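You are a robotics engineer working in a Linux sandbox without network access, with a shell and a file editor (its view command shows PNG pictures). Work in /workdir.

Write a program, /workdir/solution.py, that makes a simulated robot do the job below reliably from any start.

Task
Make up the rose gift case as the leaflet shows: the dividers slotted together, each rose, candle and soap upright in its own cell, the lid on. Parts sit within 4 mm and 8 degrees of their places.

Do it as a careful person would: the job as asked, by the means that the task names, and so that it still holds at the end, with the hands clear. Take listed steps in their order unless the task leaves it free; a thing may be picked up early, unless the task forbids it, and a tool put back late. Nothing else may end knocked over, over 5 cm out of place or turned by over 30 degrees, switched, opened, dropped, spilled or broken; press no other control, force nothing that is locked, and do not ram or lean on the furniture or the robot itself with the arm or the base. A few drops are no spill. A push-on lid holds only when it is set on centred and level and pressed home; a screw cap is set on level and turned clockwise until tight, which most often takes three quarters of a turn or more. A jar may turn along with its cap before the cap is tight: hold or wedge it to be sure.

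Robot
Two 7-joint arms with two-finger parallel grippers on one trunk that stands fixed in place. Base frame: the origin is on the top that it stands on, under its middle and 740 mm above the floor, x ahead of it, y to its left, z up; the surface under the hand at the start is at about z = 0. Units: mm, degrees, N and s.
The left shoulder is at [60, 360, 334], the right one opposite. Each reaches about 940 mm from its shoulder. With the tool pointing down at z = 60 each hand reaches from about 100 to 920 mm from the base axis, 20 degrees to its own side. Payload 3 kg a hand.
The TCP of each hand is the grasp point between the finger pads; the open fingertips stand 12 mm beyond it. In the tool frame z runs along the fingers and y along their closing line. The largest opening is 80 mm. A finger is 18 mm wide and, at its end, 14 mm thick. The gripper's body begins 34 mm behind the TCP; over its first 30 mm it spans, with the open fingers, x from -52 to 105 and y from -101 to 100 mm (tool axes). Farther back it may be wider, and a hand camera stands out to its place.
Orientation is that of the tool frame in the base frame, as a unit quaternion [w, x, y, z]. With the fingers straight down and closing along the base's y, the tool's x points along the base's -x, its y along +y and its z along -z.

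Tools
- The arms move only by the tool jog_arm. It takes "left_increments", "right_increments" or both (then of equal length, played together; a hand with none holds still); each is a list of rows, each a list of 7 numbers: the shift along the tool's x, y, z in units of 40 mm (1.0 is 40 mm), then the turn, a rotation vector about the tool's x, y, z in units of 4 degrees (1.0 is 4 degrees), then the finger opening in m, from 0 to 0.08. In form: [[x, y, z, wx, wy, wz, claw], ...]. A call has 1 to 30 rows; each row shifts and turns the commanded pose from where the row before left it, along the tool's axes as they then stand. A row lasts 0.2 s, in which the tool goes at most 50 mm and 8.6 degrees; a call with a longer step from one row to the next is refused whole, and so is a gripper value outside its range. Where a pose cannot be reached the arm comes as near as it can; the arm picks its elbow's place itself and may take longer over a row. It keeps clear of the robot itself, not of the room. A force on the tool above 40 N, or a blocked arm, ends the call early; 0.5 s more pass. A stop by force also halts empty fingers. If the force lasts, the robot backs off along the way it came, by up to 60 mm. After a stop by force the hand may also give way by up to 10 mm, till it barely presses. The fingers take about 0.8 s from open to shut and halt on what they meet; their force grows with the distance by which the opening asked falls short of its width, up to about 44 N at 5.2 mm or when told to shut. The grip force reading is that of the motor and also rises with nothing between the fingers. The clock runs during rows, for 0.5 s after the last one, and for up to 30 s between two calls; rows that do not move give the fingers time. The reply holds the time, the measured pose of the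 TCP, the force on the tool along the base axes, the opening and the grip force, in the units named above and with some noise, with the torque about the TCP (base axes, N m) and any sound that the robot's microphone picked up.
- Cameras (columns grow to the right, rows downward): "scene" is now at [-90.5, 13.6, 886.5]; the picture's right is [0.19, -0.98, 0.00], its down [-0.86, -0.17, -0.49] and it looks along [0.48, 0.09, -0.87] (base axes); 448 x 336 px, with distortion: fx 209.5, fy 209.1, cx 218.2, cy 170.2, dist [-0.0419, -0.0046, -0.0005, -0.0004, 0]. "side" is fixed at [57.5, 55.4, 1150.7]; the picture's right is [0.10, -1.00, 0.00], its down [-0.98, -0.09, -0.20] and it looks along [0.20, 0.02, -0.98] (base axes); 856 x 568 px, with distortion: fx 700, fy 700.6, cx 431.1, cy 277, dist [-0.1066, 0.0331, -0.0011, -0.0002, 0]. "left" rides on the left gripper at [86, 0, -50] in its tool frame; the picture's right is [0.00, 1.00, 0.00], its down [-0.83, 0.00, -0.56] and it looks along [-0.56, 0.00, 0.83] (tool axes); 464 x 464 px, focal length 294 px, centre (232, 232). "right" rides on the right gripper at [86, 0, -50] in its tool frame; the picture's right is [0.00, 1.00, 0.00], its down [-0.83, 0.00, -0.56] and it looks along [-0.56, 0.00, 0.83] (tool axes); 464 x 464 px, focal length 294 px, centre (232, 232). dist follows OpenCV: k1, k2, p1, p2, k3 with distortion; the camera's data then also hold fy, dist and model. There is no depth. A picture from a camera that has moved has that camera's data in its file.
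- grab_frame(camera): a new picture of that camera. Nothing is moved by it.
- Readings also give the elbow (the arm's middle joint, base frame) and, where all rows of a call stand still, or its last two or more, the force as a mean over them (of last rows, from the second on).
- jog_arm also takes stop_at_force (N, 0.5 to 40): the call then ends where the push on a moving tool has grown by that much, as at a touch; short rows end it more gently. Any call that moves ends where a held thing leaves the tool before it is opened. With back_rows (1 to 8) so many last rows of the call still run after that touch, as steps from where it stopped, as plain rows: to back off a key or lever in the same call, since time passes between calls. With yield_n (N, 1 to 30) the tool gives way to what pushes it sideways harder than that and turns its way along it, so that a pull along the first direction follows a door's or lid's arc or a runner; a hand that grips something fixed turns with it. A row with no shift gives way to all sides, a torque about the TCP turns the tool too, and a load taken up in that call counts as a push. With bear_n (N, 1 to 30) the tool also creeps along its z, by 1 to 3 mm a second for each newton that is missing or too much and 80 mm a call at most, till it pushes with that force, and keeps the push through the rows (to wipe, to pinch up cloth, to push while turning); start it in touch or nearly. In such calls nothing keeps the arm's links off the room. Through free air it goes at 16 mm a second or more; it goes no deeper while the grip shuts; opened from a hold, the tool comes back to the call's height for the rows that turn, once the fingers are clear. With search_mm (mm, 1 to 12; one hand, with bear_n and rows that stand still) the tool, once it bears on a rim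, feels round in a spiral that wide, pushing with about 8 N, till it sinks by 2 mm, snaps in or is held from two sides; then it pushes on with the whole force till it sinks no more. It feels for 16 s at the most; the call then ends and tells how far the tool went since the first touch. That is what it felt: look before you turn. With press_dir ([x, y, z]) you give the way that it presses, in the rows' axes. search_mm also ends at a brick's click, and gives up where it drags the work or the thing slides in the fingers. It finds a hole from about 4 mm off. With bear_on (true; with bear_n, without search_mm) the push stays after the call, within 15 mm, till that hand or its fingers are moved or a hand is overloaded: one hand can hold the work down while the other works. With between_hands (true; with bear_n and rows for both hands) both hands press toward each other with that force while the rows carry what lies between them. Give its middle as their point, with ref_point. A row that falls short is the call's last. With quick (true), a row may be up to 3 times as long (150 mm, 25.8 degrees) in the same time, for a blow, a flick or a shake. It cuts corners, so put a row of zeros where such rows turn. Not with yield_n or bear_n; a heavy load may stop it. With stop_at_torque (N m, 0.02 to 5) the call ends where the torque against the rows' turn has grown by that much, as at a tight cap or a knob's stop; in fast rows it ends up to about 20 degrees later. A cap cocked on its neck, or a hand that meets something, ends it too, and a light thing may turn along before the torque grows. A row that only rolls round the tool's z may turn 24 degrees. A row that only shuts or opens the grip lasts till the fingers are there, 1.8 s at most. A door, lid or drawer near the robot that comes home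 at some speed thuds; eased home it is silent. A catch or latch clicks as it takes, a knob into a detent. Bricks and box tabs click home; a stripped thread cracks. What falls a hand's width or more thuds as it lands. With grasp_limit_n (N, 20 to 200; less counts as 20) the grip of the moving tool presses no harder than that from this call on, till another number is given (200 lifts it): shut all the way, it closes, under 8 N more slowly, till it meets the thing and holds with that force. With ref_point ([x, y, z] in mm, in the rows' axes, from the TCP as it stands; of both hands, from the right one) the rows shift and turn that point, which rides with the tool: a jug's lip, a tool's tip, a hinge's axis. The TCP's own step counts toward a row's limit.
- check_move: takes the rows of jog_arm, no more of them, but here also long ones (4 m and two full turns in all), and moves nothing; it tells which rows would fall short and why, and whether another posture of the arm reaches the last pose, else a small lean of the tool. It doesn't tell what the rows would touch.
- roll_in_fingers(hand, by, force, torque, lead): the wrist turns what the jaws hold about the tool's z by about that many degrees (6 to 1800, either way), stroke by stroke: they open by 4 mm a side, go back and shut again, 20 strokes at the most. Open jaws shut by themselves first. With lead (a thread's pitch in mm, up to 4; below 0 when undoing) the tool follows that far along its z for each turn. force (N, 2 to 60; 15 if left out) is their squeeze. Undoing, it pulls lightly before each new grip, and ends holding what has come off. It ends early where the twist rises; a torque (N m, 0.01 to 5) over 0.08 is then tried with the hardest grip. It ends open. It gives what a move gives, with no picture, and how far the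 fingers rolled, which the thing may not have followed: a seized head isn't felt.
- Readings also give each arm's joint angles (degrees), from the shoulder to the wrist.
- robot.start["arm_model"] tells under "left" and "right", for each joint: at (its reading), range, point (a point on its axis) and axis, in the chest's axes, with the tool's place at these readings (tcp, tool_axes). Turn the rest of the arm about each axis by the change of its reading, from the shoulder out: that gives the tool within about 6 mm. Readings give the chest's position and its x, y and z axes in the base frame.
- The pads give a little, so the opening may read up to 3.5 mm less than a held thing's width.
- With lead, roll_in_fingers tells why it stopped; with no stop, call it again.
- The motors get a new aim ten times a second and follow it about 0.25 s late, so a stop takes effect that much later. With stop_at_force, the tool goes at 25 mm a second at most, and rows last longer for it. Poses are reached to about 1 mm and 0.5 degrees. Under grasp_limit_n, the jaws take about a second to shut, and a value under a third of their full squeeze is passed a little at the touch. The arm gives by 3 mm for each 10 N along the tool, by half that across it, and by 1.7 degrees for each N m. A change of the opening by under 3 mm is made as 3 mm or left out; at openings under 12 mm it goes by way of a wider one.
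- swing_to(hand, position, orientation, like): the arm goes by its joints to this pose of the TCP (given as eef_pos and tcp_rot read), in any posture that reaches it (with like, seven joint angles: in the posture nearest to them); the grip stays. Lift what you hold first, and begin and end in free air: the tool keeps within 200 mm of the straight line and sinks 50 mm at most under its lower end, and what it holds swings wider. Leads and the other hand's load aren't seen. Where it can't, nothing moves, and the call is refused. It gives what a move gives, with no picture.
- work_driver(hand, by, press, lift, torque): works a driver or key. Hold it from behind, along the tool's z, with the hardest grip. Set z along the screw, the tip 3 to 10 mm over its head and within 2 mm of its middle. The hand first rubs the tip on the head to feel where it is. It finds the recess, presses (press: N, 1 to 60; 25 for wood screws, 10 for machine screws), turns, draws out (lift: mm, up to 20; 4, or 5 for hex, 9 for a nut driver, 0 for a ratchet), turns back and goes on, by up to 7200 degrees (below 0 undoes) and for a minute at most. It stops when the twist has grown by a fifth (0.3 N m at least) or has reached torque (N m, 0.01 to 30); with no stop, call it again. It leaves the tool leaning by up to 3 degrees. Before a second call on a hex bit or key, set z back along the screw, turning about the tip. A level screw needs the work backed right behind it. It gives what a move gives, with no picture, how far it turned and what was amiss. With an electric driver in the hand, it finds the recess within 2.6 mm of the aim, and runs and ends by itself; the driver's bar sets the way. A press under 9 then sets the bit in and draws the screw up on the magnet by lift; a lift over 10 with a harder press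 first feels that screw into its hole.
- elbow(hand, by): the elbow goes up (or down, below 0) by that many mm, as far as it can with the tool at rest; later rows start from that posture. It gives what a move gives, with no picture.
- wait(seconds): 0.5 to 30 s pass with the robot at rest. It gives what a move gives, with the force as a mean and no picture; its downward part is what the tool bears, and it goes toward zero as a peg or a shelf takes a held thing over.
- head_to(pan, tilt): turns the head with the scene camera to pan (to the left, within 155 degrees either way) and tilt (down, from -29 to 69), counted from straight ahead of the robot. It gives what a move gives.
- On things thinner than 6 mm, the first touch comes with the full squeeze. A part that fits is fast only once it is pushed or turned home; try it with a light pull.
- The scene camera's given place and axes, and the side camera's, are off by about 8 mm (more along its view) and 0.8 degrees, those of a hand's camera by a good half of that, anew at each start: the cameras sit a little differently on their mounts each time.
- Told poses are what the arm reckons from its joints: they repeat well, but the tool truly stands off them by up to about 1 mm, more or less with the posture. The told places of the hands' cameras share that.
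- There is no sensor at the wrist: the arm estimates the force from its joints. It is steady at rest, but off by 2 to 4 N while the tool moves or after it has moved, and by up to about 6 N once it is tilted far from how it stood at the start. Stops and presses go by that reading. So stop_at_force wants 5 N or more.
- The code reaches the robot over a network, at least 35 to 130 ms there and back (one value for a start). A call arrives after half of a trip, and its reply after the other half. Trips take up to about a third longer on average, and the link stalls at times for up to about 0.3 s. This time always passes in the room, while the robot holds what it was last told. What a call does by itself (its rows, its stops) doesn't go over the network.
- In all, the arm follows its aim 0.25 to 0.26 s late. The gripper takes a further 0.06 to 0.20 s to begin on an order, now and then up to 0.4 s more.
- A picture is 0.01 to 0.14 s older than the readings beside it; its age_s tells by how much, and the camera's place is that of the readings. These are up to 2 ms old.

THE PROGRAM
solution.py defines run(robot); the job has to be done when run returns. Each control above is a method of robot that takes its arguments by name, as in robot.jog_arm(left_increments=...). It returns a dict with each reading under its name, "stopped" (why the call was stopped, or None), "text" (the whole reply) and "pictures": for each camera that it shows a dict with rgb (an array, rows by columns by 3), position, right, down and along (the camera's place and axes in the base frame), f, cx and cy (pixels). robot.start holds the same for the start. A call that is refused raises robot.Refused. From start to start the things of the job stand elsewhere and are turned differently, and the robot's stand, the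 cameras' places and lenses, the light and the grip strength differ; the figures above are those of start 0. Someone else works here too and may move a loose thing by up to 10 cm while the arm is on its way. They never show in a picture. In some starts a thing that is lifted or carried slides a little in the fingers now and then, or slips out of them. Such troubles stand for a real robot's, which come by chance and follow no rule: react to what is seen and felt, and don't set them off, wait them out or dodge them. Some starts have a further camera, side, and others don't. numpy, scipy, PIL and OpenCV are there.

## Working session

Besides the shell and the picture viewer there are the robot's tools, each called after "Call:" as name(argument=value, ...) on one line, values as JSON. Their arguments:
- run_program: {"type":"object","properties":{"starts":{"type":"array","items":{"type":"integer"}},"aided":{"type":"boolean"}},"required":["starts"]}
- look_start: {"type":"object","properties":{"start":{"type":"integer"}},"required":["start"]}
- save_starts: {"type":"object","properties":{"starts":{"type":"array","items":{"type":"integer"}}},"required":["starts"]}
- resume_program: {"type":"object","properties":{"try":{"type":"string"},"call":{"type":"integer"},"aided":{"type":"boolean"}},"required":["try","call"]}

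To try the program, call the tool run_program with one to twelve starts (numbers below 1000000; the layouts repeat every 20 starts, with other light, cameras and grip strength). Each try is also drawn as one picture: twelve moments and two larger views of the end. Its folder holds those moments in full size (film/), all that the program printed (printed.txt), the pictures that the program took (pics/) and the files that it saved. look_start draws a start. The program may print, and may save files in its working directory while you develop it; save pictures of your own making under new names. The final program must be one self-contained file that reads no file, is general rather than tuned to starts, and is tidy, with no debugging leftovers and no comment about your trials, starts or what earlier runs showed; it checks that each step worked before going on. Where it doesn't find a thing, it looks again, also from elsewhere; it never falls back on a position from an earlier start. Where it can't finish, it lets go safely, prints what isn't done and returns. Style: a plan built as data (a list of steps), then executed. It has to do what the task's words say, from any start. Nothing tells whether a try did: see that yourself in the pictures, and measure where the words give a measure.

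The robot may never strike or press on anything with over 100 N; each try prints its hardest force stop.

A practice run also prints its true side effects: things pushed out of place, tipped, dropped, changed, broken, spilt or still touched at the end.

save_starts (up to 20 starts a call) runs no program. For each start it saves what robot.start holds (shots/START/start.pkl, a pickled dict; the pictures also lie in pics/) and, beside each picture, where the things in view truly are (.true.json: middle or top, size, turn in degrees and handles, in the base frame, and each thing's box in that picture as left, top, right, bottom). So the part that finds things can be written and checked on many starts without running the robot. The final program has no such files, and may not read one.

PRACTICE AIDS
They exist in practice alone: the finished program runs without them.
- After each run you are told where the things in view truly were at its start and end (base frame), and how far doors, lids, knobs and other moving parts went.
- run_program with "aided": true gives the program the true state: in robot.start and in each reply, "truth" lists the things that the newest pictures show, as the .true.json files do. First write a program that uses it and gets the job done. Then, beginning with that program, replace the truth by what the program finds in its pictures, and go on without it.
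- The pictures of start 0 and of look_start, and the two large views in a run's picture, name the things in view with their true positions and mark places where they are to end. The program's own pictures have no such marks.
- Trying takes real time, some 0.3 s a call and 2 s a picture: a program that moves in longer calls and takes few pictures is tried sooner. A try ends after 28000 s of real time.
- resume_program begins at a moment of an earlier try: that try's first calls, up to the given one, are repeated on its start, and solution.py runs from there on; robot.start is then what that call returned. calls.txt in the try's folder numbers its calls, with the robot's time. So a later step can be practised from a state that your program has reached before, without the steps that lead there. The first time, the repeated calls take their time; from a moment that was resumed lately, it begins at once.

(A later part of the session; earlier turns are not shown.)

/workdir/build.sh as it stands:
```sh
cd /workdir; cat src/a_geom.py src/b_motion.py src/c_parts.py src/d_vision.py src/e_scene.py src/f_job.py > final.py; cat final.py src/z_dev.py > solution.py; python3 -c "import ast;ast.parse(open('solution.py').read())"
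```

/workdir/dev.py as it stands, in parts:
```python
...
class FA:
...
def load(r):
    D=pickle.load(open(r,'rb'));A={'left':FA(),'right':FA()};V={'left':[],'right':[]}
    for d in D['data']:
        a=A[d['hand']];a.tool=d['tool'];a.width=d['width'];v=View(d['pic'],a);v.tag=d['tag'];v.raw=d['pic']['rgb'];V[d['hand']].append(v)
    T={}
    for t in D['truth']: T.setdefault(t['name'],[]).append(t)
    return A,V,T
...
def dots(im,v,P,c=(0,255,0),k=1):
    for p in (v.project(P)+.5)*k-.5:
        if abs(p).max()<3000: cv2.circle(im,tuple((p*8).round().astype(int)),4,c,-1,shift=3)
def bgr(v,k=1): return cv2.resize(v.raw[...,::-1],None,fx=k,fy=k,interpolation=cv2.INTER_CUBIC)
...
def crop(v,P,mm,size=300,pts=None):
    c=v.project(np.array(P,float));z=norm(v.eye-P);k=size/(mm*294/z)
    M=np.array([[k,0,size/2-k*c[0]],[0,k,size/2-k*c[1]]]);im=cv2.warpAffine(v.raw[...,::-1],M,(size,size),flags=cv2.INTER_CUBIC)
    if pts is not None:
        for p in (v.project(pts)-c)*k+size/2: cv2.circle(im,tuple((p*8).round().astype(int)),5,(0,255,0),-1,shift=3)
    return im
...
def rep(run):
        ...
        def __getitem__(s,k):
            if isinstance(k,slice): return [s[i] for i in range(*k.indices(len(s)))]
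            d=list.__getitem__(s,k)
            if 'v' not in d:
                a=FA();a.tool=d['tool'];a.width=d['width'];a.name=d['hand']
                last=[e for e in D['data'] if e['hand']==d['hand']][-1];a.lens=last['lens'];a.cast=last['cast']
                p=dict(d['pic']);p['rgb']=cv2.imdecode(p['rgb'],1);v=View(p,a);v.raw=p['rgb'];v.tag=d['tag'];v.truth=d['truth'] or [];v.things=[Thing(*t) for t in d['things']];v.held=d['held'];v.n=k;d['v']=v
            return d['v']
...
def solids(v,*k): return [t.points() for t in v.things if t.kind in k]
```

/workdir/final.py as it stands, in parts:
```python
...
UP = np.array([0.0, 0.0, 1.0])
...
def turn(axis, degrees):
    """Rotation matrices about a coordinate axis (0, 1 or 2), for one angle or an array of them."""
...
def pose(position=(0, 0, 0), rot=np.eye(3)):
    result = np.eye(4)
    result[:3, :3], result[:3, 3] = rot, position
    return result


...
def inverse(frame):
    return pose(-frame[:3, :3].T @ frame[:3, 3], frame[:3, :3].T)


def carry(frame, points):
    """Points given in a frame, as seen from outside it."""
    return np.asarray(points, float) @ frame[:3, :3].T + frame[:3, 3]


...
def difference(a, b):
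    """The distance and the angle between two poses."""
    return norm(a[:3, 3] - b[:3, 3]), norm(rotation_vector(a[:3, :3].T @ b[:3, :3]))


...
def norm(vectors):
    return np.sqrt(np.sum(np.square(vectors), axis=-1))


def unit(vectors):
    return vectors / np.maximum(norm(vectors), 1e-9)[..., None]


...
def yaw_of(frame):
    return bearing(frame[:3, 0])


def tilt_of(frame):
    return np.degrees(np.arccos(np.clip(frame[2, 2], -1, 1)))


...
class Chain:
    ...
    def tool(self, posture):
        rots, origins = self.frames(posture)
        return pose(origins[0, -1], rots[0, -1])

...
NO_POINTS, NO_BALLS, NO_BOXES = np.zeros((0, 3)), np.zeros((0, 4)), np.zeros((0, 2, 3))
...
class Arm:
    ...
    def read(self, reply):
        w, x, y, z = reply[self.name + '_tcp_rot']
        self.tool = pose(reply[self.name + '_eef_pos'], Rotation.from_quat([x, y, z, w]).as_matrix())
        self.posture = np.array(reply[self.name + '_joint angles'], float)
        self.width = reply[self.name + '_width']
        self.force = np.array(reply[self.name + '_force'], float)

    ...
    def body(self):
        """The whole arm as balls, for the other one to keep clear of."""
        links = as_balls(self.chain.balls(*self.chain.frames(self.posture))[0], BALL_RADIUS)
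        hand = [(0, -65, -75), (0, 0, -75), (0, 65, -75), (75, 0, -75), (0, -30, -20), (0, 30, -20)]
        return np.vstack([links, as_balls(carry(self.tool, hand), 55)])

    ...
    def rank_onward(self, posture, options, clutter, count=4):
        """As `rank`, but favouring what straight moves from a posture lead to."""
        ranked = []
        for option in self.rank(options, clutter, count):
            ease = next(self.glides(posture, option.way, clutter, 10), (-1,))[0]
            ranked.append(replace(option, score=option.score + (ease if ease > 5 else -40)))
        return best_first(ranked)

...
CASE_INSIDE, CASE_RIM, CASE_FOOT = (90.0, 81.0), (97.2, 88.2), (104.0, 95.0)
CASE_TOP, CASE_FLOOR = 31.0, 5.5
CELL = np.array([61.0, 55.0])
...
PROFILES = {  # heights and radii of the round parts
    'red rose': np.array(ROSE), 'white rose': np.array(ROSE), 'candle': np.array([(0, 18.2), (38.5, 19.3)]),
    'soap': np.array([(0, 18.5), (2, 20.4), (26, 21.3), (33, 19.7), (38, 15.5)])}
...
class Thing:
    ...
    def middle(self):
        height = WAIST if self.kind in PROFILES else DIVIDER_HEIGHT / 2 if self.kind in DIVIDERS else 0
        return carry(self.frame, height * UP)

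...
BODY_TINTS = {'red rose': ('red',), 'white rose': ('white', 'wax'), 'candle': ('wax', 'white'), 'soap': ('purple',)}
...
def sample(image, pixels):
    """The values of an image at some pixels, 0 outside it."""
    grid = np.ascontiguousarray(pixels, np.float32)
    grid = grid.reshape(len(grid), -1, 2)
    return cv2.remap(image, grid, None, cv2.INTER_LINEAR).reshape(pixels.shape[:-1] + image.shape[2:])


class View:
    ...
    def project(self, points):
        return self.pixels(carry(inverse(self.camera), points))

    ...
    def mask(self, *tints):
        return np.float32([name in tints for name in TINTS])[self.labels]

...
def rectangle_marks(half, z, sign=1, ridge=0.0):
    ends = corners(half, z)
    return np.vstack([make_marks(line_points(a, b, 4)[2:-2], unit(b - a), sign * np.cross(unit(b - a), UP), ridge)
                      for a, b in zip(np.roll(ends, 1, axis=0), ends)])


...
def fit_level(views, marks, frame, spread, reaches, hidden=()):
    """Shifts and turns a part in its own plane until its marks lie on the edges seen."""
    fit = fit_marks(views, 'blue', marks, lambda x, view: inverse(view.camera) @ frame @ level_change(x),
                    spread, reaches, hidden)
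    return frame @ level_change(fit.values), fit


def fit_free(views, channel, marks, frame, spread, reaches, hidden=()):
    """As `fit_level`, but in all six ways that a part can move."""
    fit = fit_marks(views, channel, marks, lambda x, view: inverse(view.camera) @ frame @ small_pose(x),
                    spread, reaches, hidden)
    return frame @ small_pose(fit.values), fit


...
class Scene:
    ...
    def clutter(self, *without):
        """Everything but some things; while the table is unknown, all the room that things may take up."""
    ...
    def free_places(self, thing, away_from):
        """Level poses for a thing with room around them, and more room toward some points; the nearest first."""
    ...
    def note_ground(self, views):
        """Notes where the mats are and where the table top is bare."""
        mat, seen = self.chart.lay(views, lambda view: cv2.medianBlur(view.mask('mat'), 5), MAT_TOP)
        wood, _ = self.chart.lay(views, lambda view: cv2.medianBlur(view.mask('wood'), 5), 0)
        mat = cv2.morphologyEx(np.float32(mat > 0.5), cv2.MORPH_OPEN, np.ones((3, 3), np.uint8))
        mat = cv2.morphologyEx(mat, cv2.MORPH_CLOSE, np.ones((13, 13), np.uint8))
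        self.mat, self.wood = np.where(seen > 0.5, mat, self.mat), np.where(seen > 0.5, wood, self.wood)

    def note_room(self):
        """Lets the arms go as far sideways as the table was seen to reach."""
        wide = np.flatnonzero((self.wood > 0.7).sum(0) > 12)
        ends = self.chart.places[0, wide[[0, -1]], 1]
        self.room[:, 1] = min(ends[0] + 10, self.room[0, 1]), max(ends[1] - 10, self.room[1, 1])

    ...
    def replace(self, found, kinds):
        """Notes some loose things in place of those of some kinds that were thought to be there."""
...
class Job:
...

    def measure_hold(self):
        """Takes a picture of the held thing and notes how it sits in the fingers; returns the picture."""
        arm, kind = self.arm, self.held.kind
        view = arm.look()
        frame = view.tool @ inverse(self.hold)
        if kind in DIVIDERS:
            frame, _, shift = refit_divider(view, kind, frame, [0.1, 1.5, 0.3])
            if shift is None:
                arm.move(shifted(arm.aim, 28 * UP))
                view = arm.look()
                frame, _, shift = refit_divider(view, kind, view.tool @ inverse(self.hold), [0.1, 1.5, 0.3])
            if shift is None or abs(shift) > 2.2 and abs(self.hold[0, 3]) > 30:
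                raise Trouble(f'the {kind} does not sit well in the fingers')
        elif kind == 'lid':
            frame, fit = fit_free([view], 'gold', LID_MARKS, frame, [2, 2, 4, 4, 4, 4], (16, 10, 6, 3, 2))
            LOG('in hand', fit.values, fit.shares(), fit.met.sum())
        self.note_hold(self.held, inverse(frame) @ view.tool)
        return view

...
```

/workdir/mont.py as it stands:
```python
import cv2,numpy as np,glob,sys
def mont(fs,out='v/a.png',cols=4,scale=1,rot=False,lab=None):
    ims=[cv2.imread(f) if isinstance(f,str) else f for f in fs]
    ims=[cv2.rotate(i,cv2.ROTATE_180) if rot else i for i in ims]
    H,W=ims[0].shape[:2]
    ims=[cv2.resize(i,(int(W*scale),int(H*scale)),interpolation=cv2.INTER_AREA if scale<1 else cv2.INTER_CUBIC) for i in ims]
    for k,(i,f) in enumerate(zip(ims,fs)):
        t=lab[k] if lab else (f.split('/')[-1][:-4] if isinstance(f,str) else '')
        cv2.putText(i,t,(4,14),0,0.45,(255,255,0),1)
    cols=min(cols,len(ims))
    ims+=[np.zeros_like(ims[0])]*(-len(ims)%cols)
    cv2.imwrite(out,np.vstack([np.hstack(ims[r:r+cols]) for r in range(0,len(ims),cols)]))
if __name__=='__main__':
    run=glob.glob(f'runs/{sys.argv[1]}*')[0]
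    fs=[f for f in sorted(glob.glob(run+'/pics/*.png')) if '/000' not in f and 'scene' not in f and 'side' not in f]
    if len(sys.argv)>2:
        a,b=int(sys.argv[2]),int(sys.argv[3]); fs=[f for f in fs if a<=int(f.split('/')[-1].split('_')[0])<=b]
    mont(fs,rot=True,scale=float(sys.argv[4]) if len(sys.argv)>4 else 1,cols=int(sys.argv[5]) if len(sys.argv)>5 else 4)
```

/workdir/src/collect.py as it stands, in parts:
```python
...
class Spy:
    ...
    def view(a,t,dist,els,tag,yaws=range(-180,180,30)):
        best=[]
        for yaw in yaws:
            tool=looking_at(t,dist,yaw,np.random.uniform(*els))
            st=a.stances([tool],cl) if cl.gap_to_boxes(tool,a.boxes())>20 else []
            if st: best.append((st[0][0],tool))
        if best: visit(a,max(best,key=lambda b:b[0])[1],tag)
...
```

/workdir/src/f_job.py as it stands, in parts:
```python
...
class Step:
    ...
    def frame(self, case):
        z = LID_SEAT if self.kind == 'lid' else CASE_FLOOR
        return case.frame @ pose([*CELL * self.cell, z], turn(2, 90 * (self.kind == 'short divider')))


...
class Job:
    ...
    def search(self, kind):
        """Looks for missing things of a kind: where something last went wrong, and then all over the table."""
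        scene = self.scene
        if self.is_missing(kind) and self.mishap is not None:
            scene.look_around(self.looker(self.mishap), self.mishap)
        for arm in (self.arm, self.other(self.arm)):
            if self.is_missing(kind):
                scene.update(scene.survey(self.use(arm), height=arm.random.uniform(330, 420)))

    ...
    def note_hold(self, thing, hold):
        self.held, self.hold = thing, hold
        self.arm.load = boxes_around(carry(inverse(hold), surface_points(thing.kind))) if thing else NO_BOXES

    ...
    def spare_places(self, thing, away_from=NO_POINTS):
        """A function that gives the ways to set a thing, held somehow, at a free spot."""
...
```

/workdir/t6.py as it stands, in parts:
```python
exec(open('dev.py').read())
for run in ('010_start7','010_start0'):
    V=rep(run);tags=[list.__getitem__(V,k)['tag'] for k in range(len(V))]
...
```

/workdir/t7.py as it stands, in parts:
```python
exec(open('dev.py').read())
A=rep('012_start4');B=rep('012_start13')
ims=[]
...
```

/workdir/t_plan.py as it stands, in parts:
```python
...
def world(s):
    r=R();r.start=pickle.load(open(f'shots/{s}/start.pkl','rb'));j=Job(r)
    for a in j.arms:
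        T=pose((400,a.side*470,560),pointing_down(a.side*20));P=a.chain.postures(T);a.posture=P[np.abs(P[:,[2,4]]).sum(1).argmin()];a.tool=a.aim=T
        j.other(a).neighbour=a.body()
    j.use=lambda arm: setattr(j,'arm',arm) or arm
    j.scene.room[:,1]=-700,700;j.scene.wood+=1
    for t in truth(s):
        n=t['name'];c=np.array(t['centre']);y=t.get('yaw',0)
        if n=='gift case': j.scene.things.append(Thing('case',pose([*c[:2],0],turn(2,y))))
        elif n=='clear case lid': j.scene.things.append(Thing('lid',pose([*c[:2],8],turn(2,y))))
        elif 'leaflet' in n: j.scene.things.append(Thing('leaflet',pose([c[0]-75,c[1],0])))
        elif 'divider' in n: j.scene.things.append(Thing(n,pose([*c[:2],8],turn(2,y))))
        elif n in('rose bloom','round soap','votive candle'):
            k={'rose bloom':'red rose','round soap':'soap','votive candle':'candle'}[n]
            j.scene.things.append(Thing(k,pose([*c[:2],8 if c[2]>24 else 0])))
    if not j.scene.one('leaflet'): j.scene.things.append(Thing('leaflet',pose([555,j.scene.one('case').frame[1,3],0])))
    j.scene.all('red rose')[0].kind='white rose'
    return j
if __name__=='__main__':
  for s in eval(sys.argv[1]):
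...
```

```bash
cd /workdir && cat > t8.py <<'E'
exec(open('dev.py').read())
g=.35
M=np.vstack([rectangle_marks(np.add(CASE_RIM,g), CASE_TOP), rectangle_marks(np.subtract(CASE_INSIDE,g), CASE_TOP, -1)])
along=np.abs(M[:,3])>.5;outer=np.arange(len(M))<len(rectangle_marks(np.add(CASE_RIM,g), CASE_TOP))
def q(fit):
    return (min((fit.met[0,m].sum()+1)/(fit.shown[0,m].sum()+6) for m in (along,~along)),min(fit.met[:,along].sum(),fit.met[:,~along].sum()))
S=[];W=[];N=[]
for run in ('012_start4','012_start13','012_start15','010_start7'):
  A=rep(run)
  for k in range(len(A)):
    if not any(t in list.__getitem__(A,k)['tag'] for t in ('inspect','measure_hold')): continue
    v=A[k];case=[t for t in v.things if t.kind=='case'][0].frame
    hidden=solids(v,*PROFILES)
    if v.held and v.held[0]!='lid': hidden+=Thing(v.held[0],v.tool@inverse(v.held[1])).solids()
    reaches=(12,8,4,3,3)
    fr,fit=fit_level([v],M,case,[20,20,10],reaches,hidden)
    S.append((*q(fit),k,int(run.split('t')[-1])))
    for d in ((9,0),(0,14),(25,0),(0,40),(-10,-10)):
        f2,fit=fit_level([v],M,case@pose((*d,0)),[20,20,10],reaches,hidden)
        if difference(f2,fr)[0]>2: W.append((*q(fit),k,int(run.split('t')[-1]),*d,difference(f2,fr)[0]))
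S=np.array(S);print(S[S[:,0].argsort()][:12])
W=np.array(W);print('wrong',len(W));print(W[(-W[:,0]).argsort()][:14])
E
python3 t8.py
```

```text
[[  0.43  16.    86.    13.  ]
 [  0.43  49.    54.    13.  ]
 [  0.46  40.    19.    15.  ]
 [  0.47  37.    25.    13.  ]
 [  0.49  42.    25.    15.  ]
 [  0.51  43.    39.     4.  ]
 [  0.52  47.    34.     4.  ]
 [  0.52  44.    33.     4.  ]
 [  0.53  40.   115.     4.  ]
 [  0.54  55.    91.     7.  ]
 [  0.54  53.   102.     4.  ]
 [  0.56  48.    96.     7.  ]]
wrong 586
[[  0.7   77.    93.    15.    25.     0.    24.15]
 [  0.64  69.    94.    15.     0.    14.    23.66]
 [  0.62  64.    93.    15.     0.    14.    12.03]
 [  0.52  55.   120.    13.     9.     0.    11.  ]
 [  0.51  40.   120.    13.    25.     0.    23.54]
 [  0.5   12.    72.    15.    25.     0.    30.64]
 [  0.49  53.    94.    15.     0.    40.    34.02]
 [  0.48  45.    53.    15.     9.     0.     4.81]
 [  0.47  36.    25.    13.     9.     0.     3.56]
 [  0.46  50.   121.     4.   -10.   -10.    11.6 ]
 [  0.46  44.   102.     7.    25.     0.    22.83]
 [  0.45  29.   115.    13.   -10.   -10.     9.19]
 [  0.45  43.   120.     4.    25.     0.    25.56]
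 [  0.45  23.    88.    15.     9.     0.     4.94]]
```

```bash
cd /workdir && python3 - <<'E'
s=open('t8.py').read()
s=s.replace("fit_level([v],M,case,[20,20,10],reaches,hidden)","fit_free([v],'blue',M,case,SP,reaches,hidden)").replace("fit_level([v],M,case@pose((*d,0)),[20,20,10],reaches,hidden)","fit_free([v],'blue',M,case@pose((*d,0)),SP,reaches,hidden)")
s=s.replace("S=[];","SP=[20,20,.3,.1,.1,10];S=[];E=[];")
s=s.replace("    for d in (","""    tr=[t for t in v.truth if t['name']=='gift case']
    f0=fit_level([v],M,case,[20,20,10],reaches,hidden)[0]
    if tr: E.append((*(carry(fr,31*UP)[:2]-tr[0]['centre'][:2]),*(f0[:2,3]-tr[0]['centre'][:2]),fr[2,3],tilt_of(fr)))
    for d in (""")
s+="E=np.array(E);print(np.sqrt((E**2).mean(0)),np.abs(E).max(0))\n"
open('t8.py','w').write(s)
E
python3 t8.py
```

```text
[[  0.47  16.    86.    13.  ]
 [  0.47  37.    25.    13.  ]
 [  0.48  42.    19.    15.  ]
 [  0.49  42.    25.    15.  ]
 [  0.52  64.    67.     4.  ]
 [  0.52  44.    39.     4.  ]
 [  0.52  44.    33.     4.  ]
 [  0.55  41.   115.     4.  ]
 [  0.55  63.    54.    13.  ]
 [  0.56  48.    96.     7.  ]
 [  0.56  16.    81.    13.  ]
 [  0.57  51.    34.     4.  ]]
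wrong 587
[[  0.72  78.    93.    15.    25.     0.    23.88]
 [  0.64  69.    94.    15.     0.    14.    23.57]
 [  0.63  65.    93.    15.     0.    14.    11.92]
 [  0.58  64.    48.    13.   -10.   -10.     3.8 ]
 [  0.53  41.    25.    13.     9.     0.     3.47]
 [  0.51  36.    91.     4.   -10.   -10.     7.27]
 [  0.51  40.   120.    13.    25.     0.    23.45]
 [  0.51  54.   120.    13.     9.     0.    10.92]
 [  0.49  46.    53.    15.     9.     0.     4.84]
 [  0.48  52.    94.    15.     0.    40.    33.91]
 [  0.47  14.    72.    15.    25.     0.    30.5 ]
 [  0.46  44.   102.     7.    25.     0.    22.65]
 [  0.45  29.   115.    13.   -10.   -10.     9.25]
 [  0.45  23.    88.    15.     9.     0.     4.93]]
[1.15 0.68 1.08 0.69 0.36 0.09] [4.56 2.95 4.67 2.82 1.49 0.25]
```

```bash
cd /workdir && cat > t7.py <<'E'
exec(open('dev.py').read())
A=rep('012_start4');B=rep('012_start13');C=rep('012_start15')
g=.35
M=np.vstack([rectangle_marks(np.add(CASE_RIM,g), CASE_TOP), rectangle_marks(np.subtract(CASE_INSIDE,g), CASE_TOP, -1)])
ims=[]
for v in (B[25],C[19],A[39],C[93],B[86],A[67]):
    im=bgr(v,1);case=[t for t in v.things if t.kind=='case'][0].frame
    hidden=solids(v,*PROFILES)
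    if v.held and v.held[0]!='lid': hidden+=Thing(v.held[0],v.tool@inverse(v.held[1])).solids()
    fr,fit=fit_free([v],'blue',M,case,[20,20,.3,.1,.1,10],(12,8,4,3,3),hidden)
    P=carry(fr,M[:,:3])
    dots(im,v,P[fit.met[0]],(0,255,0));dots(im,v,P[fit.shown[0]&~fit.met[0]],(0,0,255))
    ims.append(im)
mont(ims,cols=3)
E
python3 t7.py
```

```text
(no output)
```

View /workdir/v/a.png

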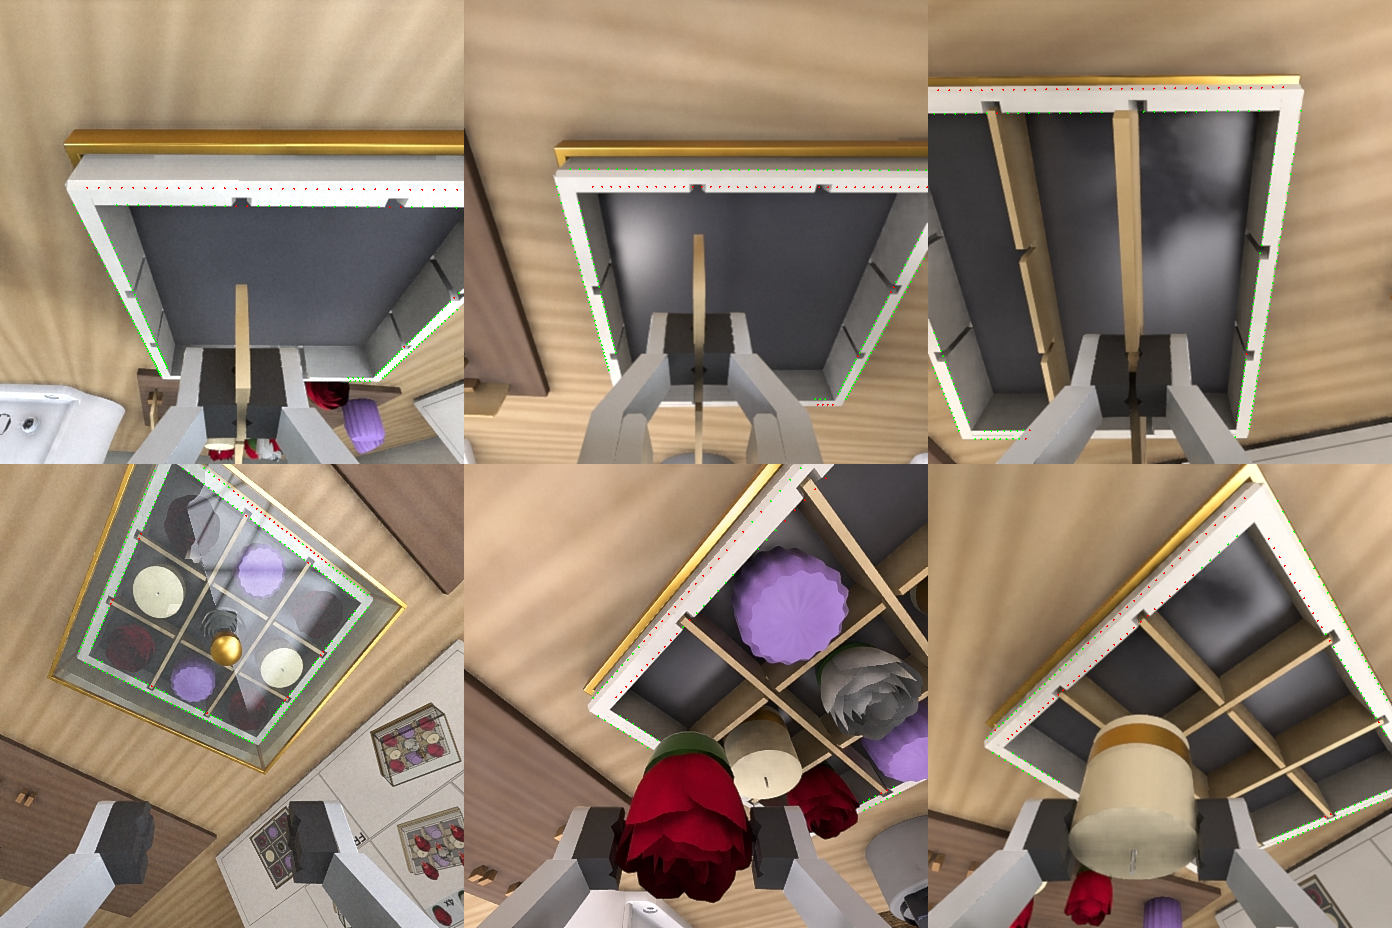

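```bash
cd /workdir && cat > t8.py <<'E'
exec(open('dev.py').read())
g=.3
INNER=rectangle_marks(np.subtract(CASE_INSIDE,g), CASE_TOP, -1);OUTER=rectangle_marks(np.add(CASE_RIM,g), CASE_TOP)
def fitc(v,case,hidden):
    sights=unit(carry(inverse(case),v.eye)-OUTER[:,:3])
    M=np.vstack([INNER,OUTER[np.sum(sights*OUTER[:,6:9],1)<-0.25]]);along=np.abs(M[:,3])>.5
    fr,fit=fit_free([v],'blue',M,case,SP,(12,8,4,3,3),hidden)
    return fr,(min((fit.met[0,m].sum()+1)/(fit.shown[0,m].sum()+6) for m in (along,~along)),min(fit.met[:,along].sum(),fit.met[:,~along].sum()))
SP=[20,20,.3,.1,.1,10];S=[];W=[];E=[]
for run in ('012_start4','012_start13','012_start15','010_start7','010_start0'):
  A=rep(run)
  for k in range(len(A)-2):
    if not any(t in list.__getitem__(A,k)['tag'] for t in ('inspect','measure_hold')): continue
    v=A[k];case=[t for t in v.things if t.kind=='case'][0].frame
    hidden=solids(v,*PROFILES)
    if v.held and v.held[0]!='lid': hidden+=Thing(v.held[0],v.tool@inverse(v.held[1])).solids()
    fr,q=fitc(v,case,hidden)
    S.append((*q,k,int(run.split('t')[-1])))
    tr=[t for t in v.truth if t['name']=='gift case']
    if tr and v.held: E.append((*(carry(fr,31*UP)[:2]-tr[0]['centre'][:2]),fr[2,3],tilt_of(fr)))
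    for d in ((9,0),(0,14),(25,0),(0,40),(-10,-10)):
        f2,q=fitc(v,case@pose((*d,0)),hidden)
        if difference(f2,fr)[0]>2: W.append((*q,k,int(run.split('t')[-1]),*d,difference(f2,fr)[0]))
S=np.array(S);print(S[S[:,0].argsort()][:10])
W=np.array(W);print('wrong',len(W));print(W[(-W[:,0]).argsort()][:10])
E=np.array(E);print(np.sqrt((E**2).mean(0)),np.abs(E).max(0))
E
python3 t8.py
```

```text
[[  0.57  26.    71.    13.  ]
 [  0.63  25.    64.    13.  ]
 [  0.71  34.    57.    15.  ]
 [  0.74  13.    82.    15.  ]
 [  0.75  14.   114.    13.  ]
 [  0.75  14.    72.    15.  ]
 [  0.76  15.   114.     4.  ]
 [  0.76  15.    86.    13.  ]
 [  0.76  25.    73.    15.  ]
 [  0.77  16.    81.    13.  ]]
wrong 634
[[  0.79  40.   101.     4.   -10.   -10.    18.31]
 [  0.79  25.   115.    13.     9.     0.     4.73]
 [  0.78  30.    60.    13.     9.     0.     4.62]
 [  0.76  21.    88.    15.     9.     0.     4.96]
 [  0.74  36.    25.    15.    25.     0.    25.79]
 [  0.73  40.   101.     0.   -10.   -10.    16.08]
 [  0.7   39.    53.    15.     9.     0.     4.87]
 [  0.7   29.   102.     0.   -10.   -10.    16.38]
 [  0.64  41.    48.    13.     0.    40.    54.58]
 [  0.63  30.    25.    13.    25.     0.    23.88]]
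[0.99 0.69 0.3  0.11] [1.94 1.62 0.79 0.27]
```

```bash
cd /workdir && head -5 runs/012_start11/calls.txt | cut -c1-150; tail -4 runs/012_start11/calls.txt | cut -c1-150; du -sh runs/012_start4 runs; df -h /workdir | tail -1
```

```text
1 1.4 s jog_arm
2 2.5 s jog_arm
3 4.3 s swing_to
4 7.2 s swing_to
5 8.3 s wait
246 322.5 s jog_arm
247 323.6 s wait
248 323.6 s grab_frame
249 325.3 s jog_arm
69M	runs/012_start4
985M	runs
/dev/vda        252G  2.5G   79G   4% /
```

```bash
cd /workdir && cat > t9.py <<'E'
exec(open('dev.py').read())
NAME={'candle':'votive candle','soap':'round soap','red rose':'rose bloom','white rose':'rose bloom'}
np.set_printoptions(precision=1)
for run in sys.argv[1:]:
  A=rep(run);print(run,{d['hand']:d['lens'] for d in A})
  for k in range(len(A)-1):
    d=list.__getitem__(A,k)
    if 'measure_hold' not in d['tag'] or d['held'][0] not in PROFILES: continue
    v=A[k];w=A[k+1];kind,hold=v.held;mine=v.tool@inverse(hold);R=v.tool[:3,:3]
    near=lambda v,p:min([t for t in v.truth if t['name']==NAME[kind]],key=lambda t:norm(t['centre']-p))
    t=near(v,carry(mine,20*UP))
    case=[x for x in w.things if x.kind=='case'][0].frame;tc=[x for x in v.truth if x['name']=='gift case'][0]
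    th=[x for x in w.things if x.step and x.kind==kind][-1];te=near(w,th.middle());tcw=[x for x in w.truth if x['name']=='gift case'][0]
    place=np.array(tcw['centre'][:2])+(case[:2,:2]@(CELL*th.step[1]))
    f=lambda e:(np.r_[e[:2],0]@R)[:2]
    print(k,d['hand'][0],f'{kind:10}','hold err',f(t['centre']-carry(mine,20*UP)),round(t['centre'][2]-carry(mine,20*UP)[2]),t.get('tilt'),'case err',f(tc['centre']-case[:3,3]),'end err',f(te['centre'][:2]-place),'vs released',f(te['centre']-th.middle()))
E
python3 t9.py 012_start4 012_start15 012_start13
```

```text
012_start4 {'left': array([ 6.5, -2.6,  6. , -0.3,  0. ,  0.8]), 'right': array([ 1.3,  1.2, 10. , -0. , -0.4, -0.2])}
67 l candle     hold err [0.1 0.2] 0 0 case err [-0.9  0.6] end err [ 0.9 -0.4] vs released [0.7 0.3]
74 l candle     hold err [-0.5 -0.2] -3 2 case err [-2.2 -0.2] end err [0.6 0.2] vs released [-1.  -0.9]
79 r soap       hold err [0.8 0.1] -1 0 case err [-0.5 -0.1] end err [1.9 0.4] vs released [ 0.4 -0.5]
86 r soap       hold err [ 0.4 -0.8] -3 4 case err [0.3 1. ] end err [-0.6 -3.1] vs released [ 0.1 -2.1]
91 r white rose hold err [1.  0.3] 1 0 case err [0.7 0.7] end err [ 0.4 -0.9] vs released [ 1.2 -0. ]
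96 l red rose   hold err [2.1 0. ] 1 0 case err [-0.3  0.8] end err [ 1.6 -0.5] vs released [1.8 0.2]
101 l red rose   hold err [1.3 0.4] 1 0 case err [-2.  -0.2] end err [3.5 0.3] vs released [ 1.5 -0.7]
109 l red rose   hold err [ 0.7 -0.2] 0 0 case err [-1.7 -0.3] end err [3.2 0.4] vs released [ 2.1 -0.1]
114 l red rose   hold err [-1.  -0.3] 1 0 case err [-0.6 -0.4] end err [-0.1  0.2] vs released [-0.6 -0.3]
012_start15 {'left': array([ 2.7, -2.7,  6.4, -0.5,  0.4,  0.1]), 'right': array([-0.2,  2.4, -6.1,  0. , -0.1, -0.4])}
47 l candle     hold err [-0.5  0.4] 1 0 case err [-0.3  1.3] end err [ 0.1 -1. ] vs released [-0.4  0.3]
52 l candle     hold err [ 1.3 -0.3] 0 1 case err [ 0.7 -0. ] end err [1.  0.1] vs released [ 1.5 -0.1]
57 r soap       hold err [0.8 0. ] -2 1 case err [0.4 0.8] end err [ 0.6 -0.4] vs released [0.5 0.8]
62 r soap       hold err [-0.1 -0.3] -1 0 case err [-0.4 -0.3] end err [0.8 0.4] vs released [0.2 0.1]
67 r white rose hold err [-0.2  0.3] 1 0 case err [-0.5  0.3] end err [0.7 0.7] vs released [-0.2  0.7]
72 l red rose   hold err [-0.2  1. ] 1 1 case err [-0.5  1.5] end err [-0.5 -1.5] vs released [-0.2  0.4]
77 r red rose   hold err [-0.1  0.2] 2 1 case err [-0.7  0.7] end err [ 0.5 -0.4] vs released [-0.1  0.8]
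82 r red rose   hold err [0.7 0.4] 2 1 case err [-1.5 -1.1] end err [0.9 1.3] vs released [0.1 0. ]
87 l red rose   hold err [ 0.8 -0.5] 1 1 case err [0.9 0.3] end err [ 0.8 -1.4] vs released [ 1.3 -1. ]
012_start13 {'left': array([ 1.8, -3.5,  5. ,  0.3,  0.1,  0.3]), 'right': array([-2. , -2.5, 11.3,  0.2, -0.4, -0.3])}
54 l candle     hold err [ 0.4 -0.4] 0 0 case err [0.5 0.2] end err [ 0.3 -1.3] vs released [ 0.6 -0.8]
59 l candle     hold err [-0.5 -0.6] 0 0 case err [0.2 0.3] end err [-0.2 -0.8] vs released [-0.1 -1.1]
64 l soap       hold err [ 0.5 -0.2] 0 0 case err [-0.4  0.2] end err [-0.5 -1.3] vs released [0.  1.4]
71 r soap       hold err [-0.4  0.8] -2 4 case err [ 0.2 -0.2] end err [0.  0.2] vs released [0.4 0.6]
76 l white rose hold err [-0.5 -0.4] 2 0 case err [0.4 0.6] end err [-1.3 -0.4] vs released [-0.6 -0.5]
81 l red rose   hold err [ 0.4 -0.2] 2 1 case err [-0.2  0.6] end err [ 0.3 -0.8] vs released [ 0.1 -0.1]
86 l red rose   hold err [0.7 0.3] 1 1 case err [-0.2  0.6] end err [1.1 0.1] vs released [0.3 0.4]
102 l red rose   hold err [-0.7 -0.3] 1 1 case err [0.1 0.6] end err [-0.6 -0.5] vs released [-0.3 -0.5]
114 l red rose   hold err [ 1.4 -0.6] 3 0 case err [0.4 1. ] end err [ 1.2 -1. ] vs released [ 1.9 -0.4]
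```

```bash
cd /workdir && cat > t10.py <<'E'
exec(open('dev.py').read())
ims=[]
for run in ('012_start4','012_start15','012_start13'):
  A=rep(run);row=[]
  for k in range(1,len(A)):
    d=list.__getitem__(A,k-1)
    if 'measure_hold' in d['tag'] and d['held'][0] in PROFILES:
      w=A[k];kind=d['held'][0];th=[x for x in w.things if x.step and x.kind==kind][-1]
      row.append((kind,crop(w,th.middle()+10*UP,76,250)))
  ims+=[row[i][1] for i in (0,1,2,4,5,6)]
mont(ims,cols=6)
E
python3 t10.py
```

```text
(no output)
```

View /workdir/v/a.png

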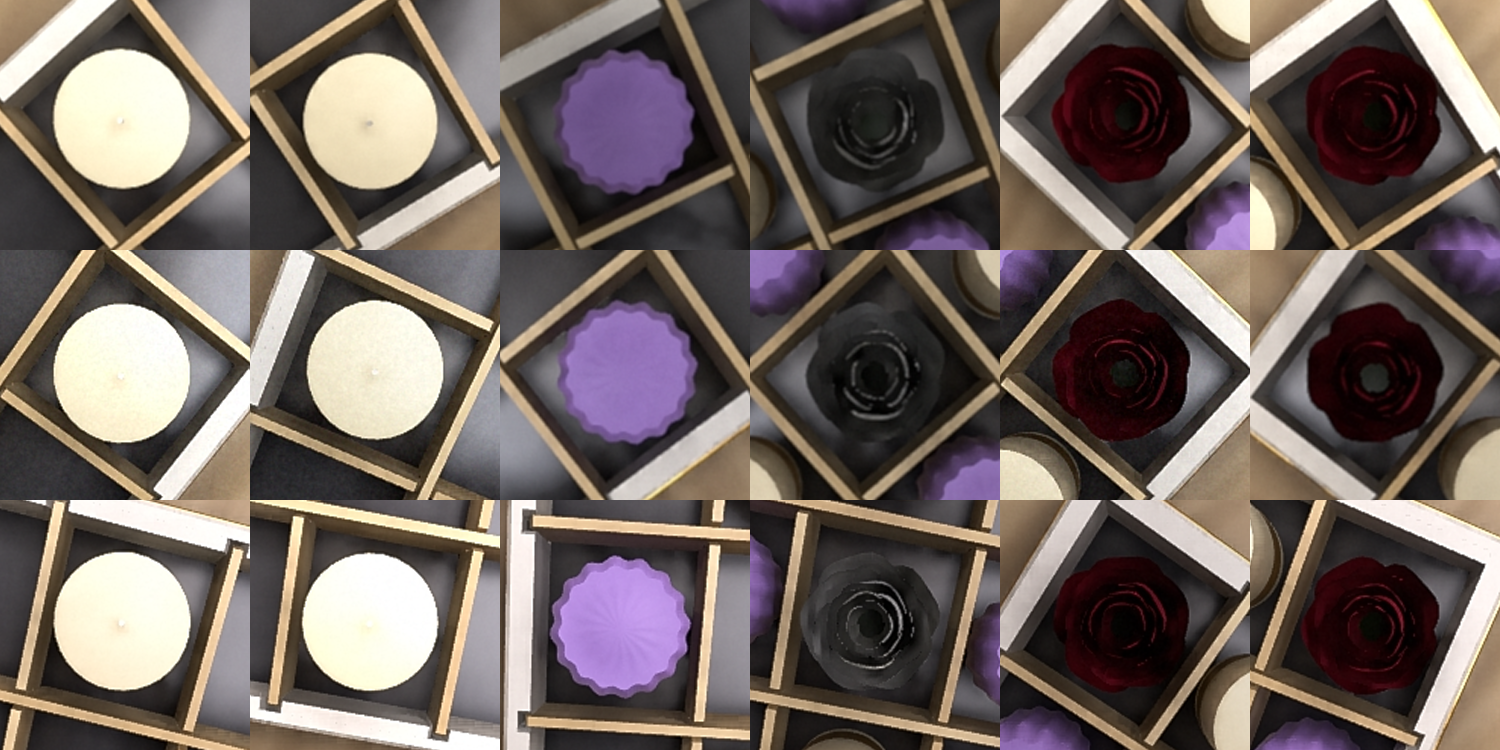

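```bash
cd /workdir && cat > t11.py <<'E'
exec(open('dev.py').read())
import os
NAME={'candle':'votive candle','soap':'round soap','red rose':'rose bloom','white rose':'rose bloom'}
g=.3
INNER=rectangle_marks(np.subtract(CASE_INSIDE,g), CASE_TOP, -1);OUTER=rectangle_marks(np.add(CASE_RIM,g), CASE_TOP)
def fitc(v,case,hidden):
    sights=unit(carry(inverse(case),v.eye)-OUTER[:,:3])
    M=np.vstack([INNER,OUTER[np.sum(sights*OUTER[:,6:9],1)<-0.25]])
    return fit_free([v],'blue',M,case,[20,20,.3,.1,.1,10],(8,4,3,3),hidden)[0]
S=[]
for run in ('012_start4','012_start15','012_start13'):
  A=rep(run)
  for k in range(1,len(A)):
    d=list.__getitem__(A,k-1)
    if 'measure_hold' in d['tag'] and d['held'][0] in PROFILES:
      w=A[k];kind=d['held'][0];th=[x for x in w.things if x.step and x.kind==kind][-1]
      case=fitc(w,[t for t in w.things if t.kind=='case'][0].frame,solids(w,*PROFILES))
      place=case@pose([*CELL*th.step[1],CASE_FLOOR])
      te=min([t for t in w.truth if t['name']==NAME[kind]],key=lambda t:norm(t['centre']-th.middle()));tc=[x for x in w.truth if x['name']=='gift case'][0]
      S.append((run[-2:],kind,w,place,(np.array(te['centre'][:2])-tc['centre'][:2])@case[:2,:2]-CELL*th.step[1]))
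RIM={'candle':(38.5,19.3,.6),'soap':(27,20.6,1.),'red rose':(32,19.8,1.2),'white rose':(32,19.8,1.2)}
def disc(view,kind,place,dbg=None):
    z,radius,rag=RIM[kind]
    steps=np.arange(-32,32.1,.4);grid=np.stack(np.meshgrid(steps,steps,z),-1)[:,:,0]
    px=view.project(carry(place,grid));light=np.log(sample(view.rgb,px)+8)
    gy,gx=np.gradient(light,axis=(0,1))
    xx,yy,xy=(gx*gx).sum(2),(gy*gy).sum(2),(gx*gy).sum(2)
    wt=1/(xx+yy+EPS**2)
    if kind=='white rose' and WOOD: wt=wt*(1-cv2.dilate(sample(view.mask('wood','mat','gold'),px),np.ones((5,5),'u1')))
    r,a=norm(grid[...,:2]),np.arctan2(grid[...,1],grid[...,0])
    K=np.exp(-.5*((r-radius)/rag)**2);K/=K.sum()
    I=((r>3)&(r<17))/(r+1);I/=I.sum()
    f=lambda K:cv2.filter2D(np.float32((xx-yy)*wt),-1,K*np.cos(2*a))+cv2.filter2D(np.float32(2*xy*wt),-1,K*np.sin(2*a))
    ring,inner=f(K),f(I)
    sc=np.where(r<9,ring+INN*inner*('rose' in kind),-9);c=np.unravel_index(sc.argmax(),sc.shape)
    return grid[c][:2],ring[c],inner[c]
if __name__=='__main__':
 for EPS,WOOD,INN in ((.04,1,0),(.04,1,1),(.04,0,1),(.08,1,1),(.15,1,1),(.15,1,0),(.08,1,2)):
  E={}
  for run,kind,w,place,t in S:
    c,a,b=disc(w,kind,place);E.setdefault(kind,[]).append((*(c-t),a,b))
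  print(EPS,WOOD,INN)
  for k,e in E.items(): e=np.array(e);print('   ',k,'rms',np.sqrt((e[:,:2]**2).mean()).round(2),'max',norm(e[:,:2]).max().round(1),'ring',e[:,2].min().round(2),'inner',e[:,3].min().round(2))
E
python3 t11.py
```

```text
0.04 1 0
    candle rms 0.28 max 0.8 ring 0.77 inner 0.0
    soap rms 0.83 max 2.1 ring 0.56 inner -0.03
    white rose rms 0.44 max 0.9 ring 0.32 inner 0.34
    red rose rms 0.69 max 1.7 ring 0.47 inner 0.35
0.04 1 1
    candle rms 0.28 max 0.8 ring 0.77 inner 0.0
    soap rms 0.83 max 2.1 ring 0.56 inner -0.03
    white rose rms 0.49 max 0.9 ring 0.32 inner 0.35
    red rose rms 0.67 max 1.7 ring 0.46 inner 0.36
0.04 0 1
    candle rms 0.28 max 0.8 ring 0.77 inner 0.0
    soap rms 0.83 max 2.1 ring 0.56 inner -0.03
    white rose rms 0.37 max 0.8 ring 0.37 inner 0.34
    red rose rms 0.67 max 1.7 ring 0.46 inner 0.36
0.08 1 1
    candle rms 0.28 max 0.8 ring 0.73 inner 0.0
    soap rms 0.83 max 2.1 ring 0.42 inner -0.01
    white rose rms 0.49 max 0.9 ring 0.27 inner 0.29
    red rose rms 0.67 max 1.7 ring 0.43 inner 0.33
0.15 1 1
    candle rms 0.28 max 0.8 ring 0.65 inner 0.0
    soap rms 0.93 max 2.1 ring 0.27 inner -0.0
    white rose rms 0.48 max 0.8 ring 0.19 inner 0.23
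    red rose rms 0.68 max 1.7 ring 0.36 inner 0.26
0.15 1 0
    candle rms 0.28 max 0.8 ring 0.65 inner 0.0
    soap rms 0.93 max 2.1 ring 0.27 inner -0.0
    white rose rms 0.56 max 1.1 ring 0.19 inner 0.23
    red rose rms 0.67 max 1.7 ring 0.36 inner 0.26
0.08 1 2
    candle rms 0.28 max 0.8 ring 0.73 inner 0.0
    soap rms 0.83 max 2.1 ring 0.42 inner -0.01
    white rose rms 0.55 max 1.0 ring 0.26 inner 0.3
    red rose rms 0.64 max 1.7 ring 0.42 inner 0.33
```

```bash
cd /workdir && cat > t12.py <<'E'
exec(open('t11.py').read().split("if __name__")[0])
EPS,WOOD,INN=.04,0,1
for kind,opts in (('soap',[(27,20.6,1.),(27,21.2,1.),(27,21.2,1.5),(30,20.3,1.5),(33,20,2),(38,16.2,1.2)]),('red rose',[(32,19.8,1.2),(32,19.3,1.2),(32,20.3,1.2),(32,19.8,1.8)])):
  for o in opts:
    RIM[kind]=o
    e=np.array([(*(c-t),a,b) for run,k,w,place,t in S if k==kind for c,a,b in [disc(w,kind,place)]])
    print(kind,o,'rms',np.sqrt((e[:,:2]**2).mean()).round(2),'max',norm(e[:,:2]).max().round(1),'ring',e[:,2].min().round(2))
RIM['soap']=(27,21.2,1.5);RIM['red rose']=(32,19.8,1.2)
N={}
for run,k,w,place,t in S:
    if k=='candle':
        for kind in RIM:
            for d in ((0,55),(0,-55)):
                c,a,b=disc(w,kind,place@pose((*d,0)));N.setdefault(kind,[]).append((a,b))
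for k in N: print(k,np.max(N[k],0))
E
python3 t12.py
```

```text
soap (27, 20.6, 1.0) rms 0.83 max 2.1 ring 0.56
soap (27, 21.2, 1.0) rms 0.63 max 1.5 ring 0.55
soap (27, 21.2, 1.5) rms 0.95 max 2.1 ring 0.5
soap (30, 20.3, 1.5) rms 0.86 max 2.1 ring 0.51
soap (33, 20, 2) rms 0.91 max 2.1 ring 0.47
soap (38, 16.2, 1.2) rms 1.36 max 4.3 ring 0.33
red rose (32, 19.8, 1.2) rms 0.67 max 1.7 ring 0.46
red rose (32, 19.3, 1.2) rms 0.62 max 1.7 ring 0.45
red rose (32, 20.3, 1.2) rms 0.73 max 1.7 ring 0.44
red rose (32, 19.8, 1.8) rms 0.75 max 2.3 ring 0.36
candle [0.49 0.13]
soap [0.48 0.1 ]
red rose [0.43 0.14]
white rose [0.43 0.14]
```

```bash
cd /workdir && sed -i 's/px=view.project(carry(place,grid));light=np.log(sample(view.rgb,px)+8)/px=view.project(carry(place,grid));light=np.log(sample(view.rgb,px)+8) if "white" in BODY_TINTS[kind] or not globals().get("MASK") else cv2.GaussianBlur(sample(view.mask(*BODY_TINTS[kind]),px),(0,0),MASK)[...,None]/' t11.py && cat > t12.py <<'E'
exec(open('t11.py').read().split("if __name__")[0])
EPS,WOOD,INN=.04,0,0
for MASK in (1.5,3):
 for kind,opts in (('soap',[(27,20.6,1.),(27,21.2,1.),(27,21.2,1.5)]),('red rose',[(32,19.8,1.2),(32,19.3,1.2),(32,20.3,1.2)])):
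  for o in opts:
    RIM[kind]=o
    e=np.array([(*(c-t),a,b) for run,k,w,place,t in S if k==kind for c,a,b in [disc(w,kind,place)]])
    print(MASK,kind,o,'rms',np.sqrt((e[:,:2]**2).mean()).round(2),'max',norm(e[:,:2]).max().round(1),'ring',e[:,2].min().round(2))
for kind in ('soap','red rose'):
  e=[]
  for run,k,w,place,t in S:
    if k==kind:
      steps=np.arange(-28,28.1,.4);grid=np.stack(np.meshgrid(steps,steps,30),-1)[:,:,0];m=sample(w.mask(*BODY_TINTS[kind]),w.project(carry(place,grid)))*(norm(grid[...,:2])<27)
      e.append((grid[...,:2]*m[...,None]).sum((0,1))/m.sum()-t)
  e=np.array(e);print(kind,'centroid',np.sqrt((e**2).mean()),norm(e).max(),e.T)
E
python3 t12.py
```

```text
1.5 soap (27, 20.6, 1.0) rms 0.61 max 1.7 ring 0.43
1.5 soap (27, 21.2, 1.0) rms 0.58 max 1.5 ring 0.56
1.5 soap (27, 21.2, 1.5) rms 0.58 max 1.5 ring 0.45
1.5 red rose (32, 19.8, 1.2) rms 0.69 max 1.4 ring 0.54
1.5 red rose (32, 19.3, 1.2) rms 0.63 max 1.3 ring 0.5
1.5 red rose (32, 20.3, 1.2) rms 0.72 max 1.4 ring 0.46
3 soap (27, 20.6, 1.0) rms 0.58 max 1.5 ring 0.61
3 soap (27, 21.2, 1.0) rms 0.58 max 1.5 ring 0.69
3 soap (27, 21.2, 1.5) rms 0.58 max 1.5 ring 0.6
3 red rose (32, 19.8, 1.2) rms 0.7 max 1.4 ring 0.67
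3 red rose (32, 19.3, 1.2) rms 0.65 max 1.3 ring 0.65
3 red rose (32, 20.3, 1.2) rms 0.69 max 1.4 ring 0.6
soap centroid 0.6731454507078592 1.6575441641003068 [[ 1.21  0.26 -0.61  0.76 -0.1   0.09]
 [-1.13  0.06  0.29  0.37 -1.07  0.52]]
red rose centroid 0.6927294627536007 1.3489296659067795 [[ 0.85 -0.84  1.26 -0.14 -0.51  0.2  -0.16 -0.05 -0.92 -1.2  -0.92 -0.9 ]
 [-0.5  -0.41  0.49  0.95 -0.48  0.32 -1.23 -0.27 -0.04 -0.02 -0.22  0.85]]
```

```bash
cd /workdir && cat > t13.py <<'E'
exec(open('dev.py').read())
exec(open('src/f_job.py').read())
A=rep('012_start11');D=pickle.load(open('runs/012_start11/data.pkl','rb'))
class R: pass
r=R();r.start=D['start'];j=Job(r);sc=j.scene
v=A[43];sc.things=v.things
for k in range(43):
    if 'survey' in A[k].tag or 'look_around' in A[k].tag: sc.note_ground([A[k]])
sc.note_room()
l,rr=j.arms[1],j.arms[0];j.arm=l
rr.posture=np.array([-25,-26,12,121,-2,96,1.]);rr.tool=rr.chain.tool(rr.posture);l.neighbour=rr.body()
l.posture=np.array([-32,19,68,144,-13,36,-110.]);l.tool=l.aim=l.chain.tool(l.posture);l.width=2
th=Thing('short divider',pose((254,-286,8),turn(2,91)));j.note_hold(th,v.held[1])
fr=sc.free_places(th,NO_POINTS);print(len(fr),[(f[:3,3].tolist(),round(yaw_of(f))) for f in fr[:36:3]])
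o=j.spare_places(th)(j.hold);cl=sc.clutter();print(len(o),len(l.rank_onward(l.posture,o,cl,6)))
for x in l.rank_onward(l.posture,o,cl,6): print(x.score,x.way[1][:3,3],x.posture)
print(j.hold)
E
python3 t13.py
```

```text
319 [([290.0, -475.0, 0.0], 136), ([315.0, -475.0, 0.0], -179), ([315.0, -500.0, 0.0], 136), ([365.0, -475.0, 0.0], -179), ([340.0, -500.0, 0.0], -179), ([315.0, -525.0, 0.0], 136), ([340.0, -525.0, 0.0], 136), ([290.0, -525.0, 0.0], -179), ([315.0, -525.0, 0.0], -179), ([415.0, -475.0, 0.0], -179), ([465.0, -425.0, 0.0], -179), ([340.0, -525.0, 0.0], -179)]
17 0
[[ 0.98 -0.   -0.21 55.2 ]
 [ 0.   -1.    0.    0.  ]
 [-0.21 -0.   -0.98 23.7 ]
 [ 0.    0.    0.    1.  ]]
```

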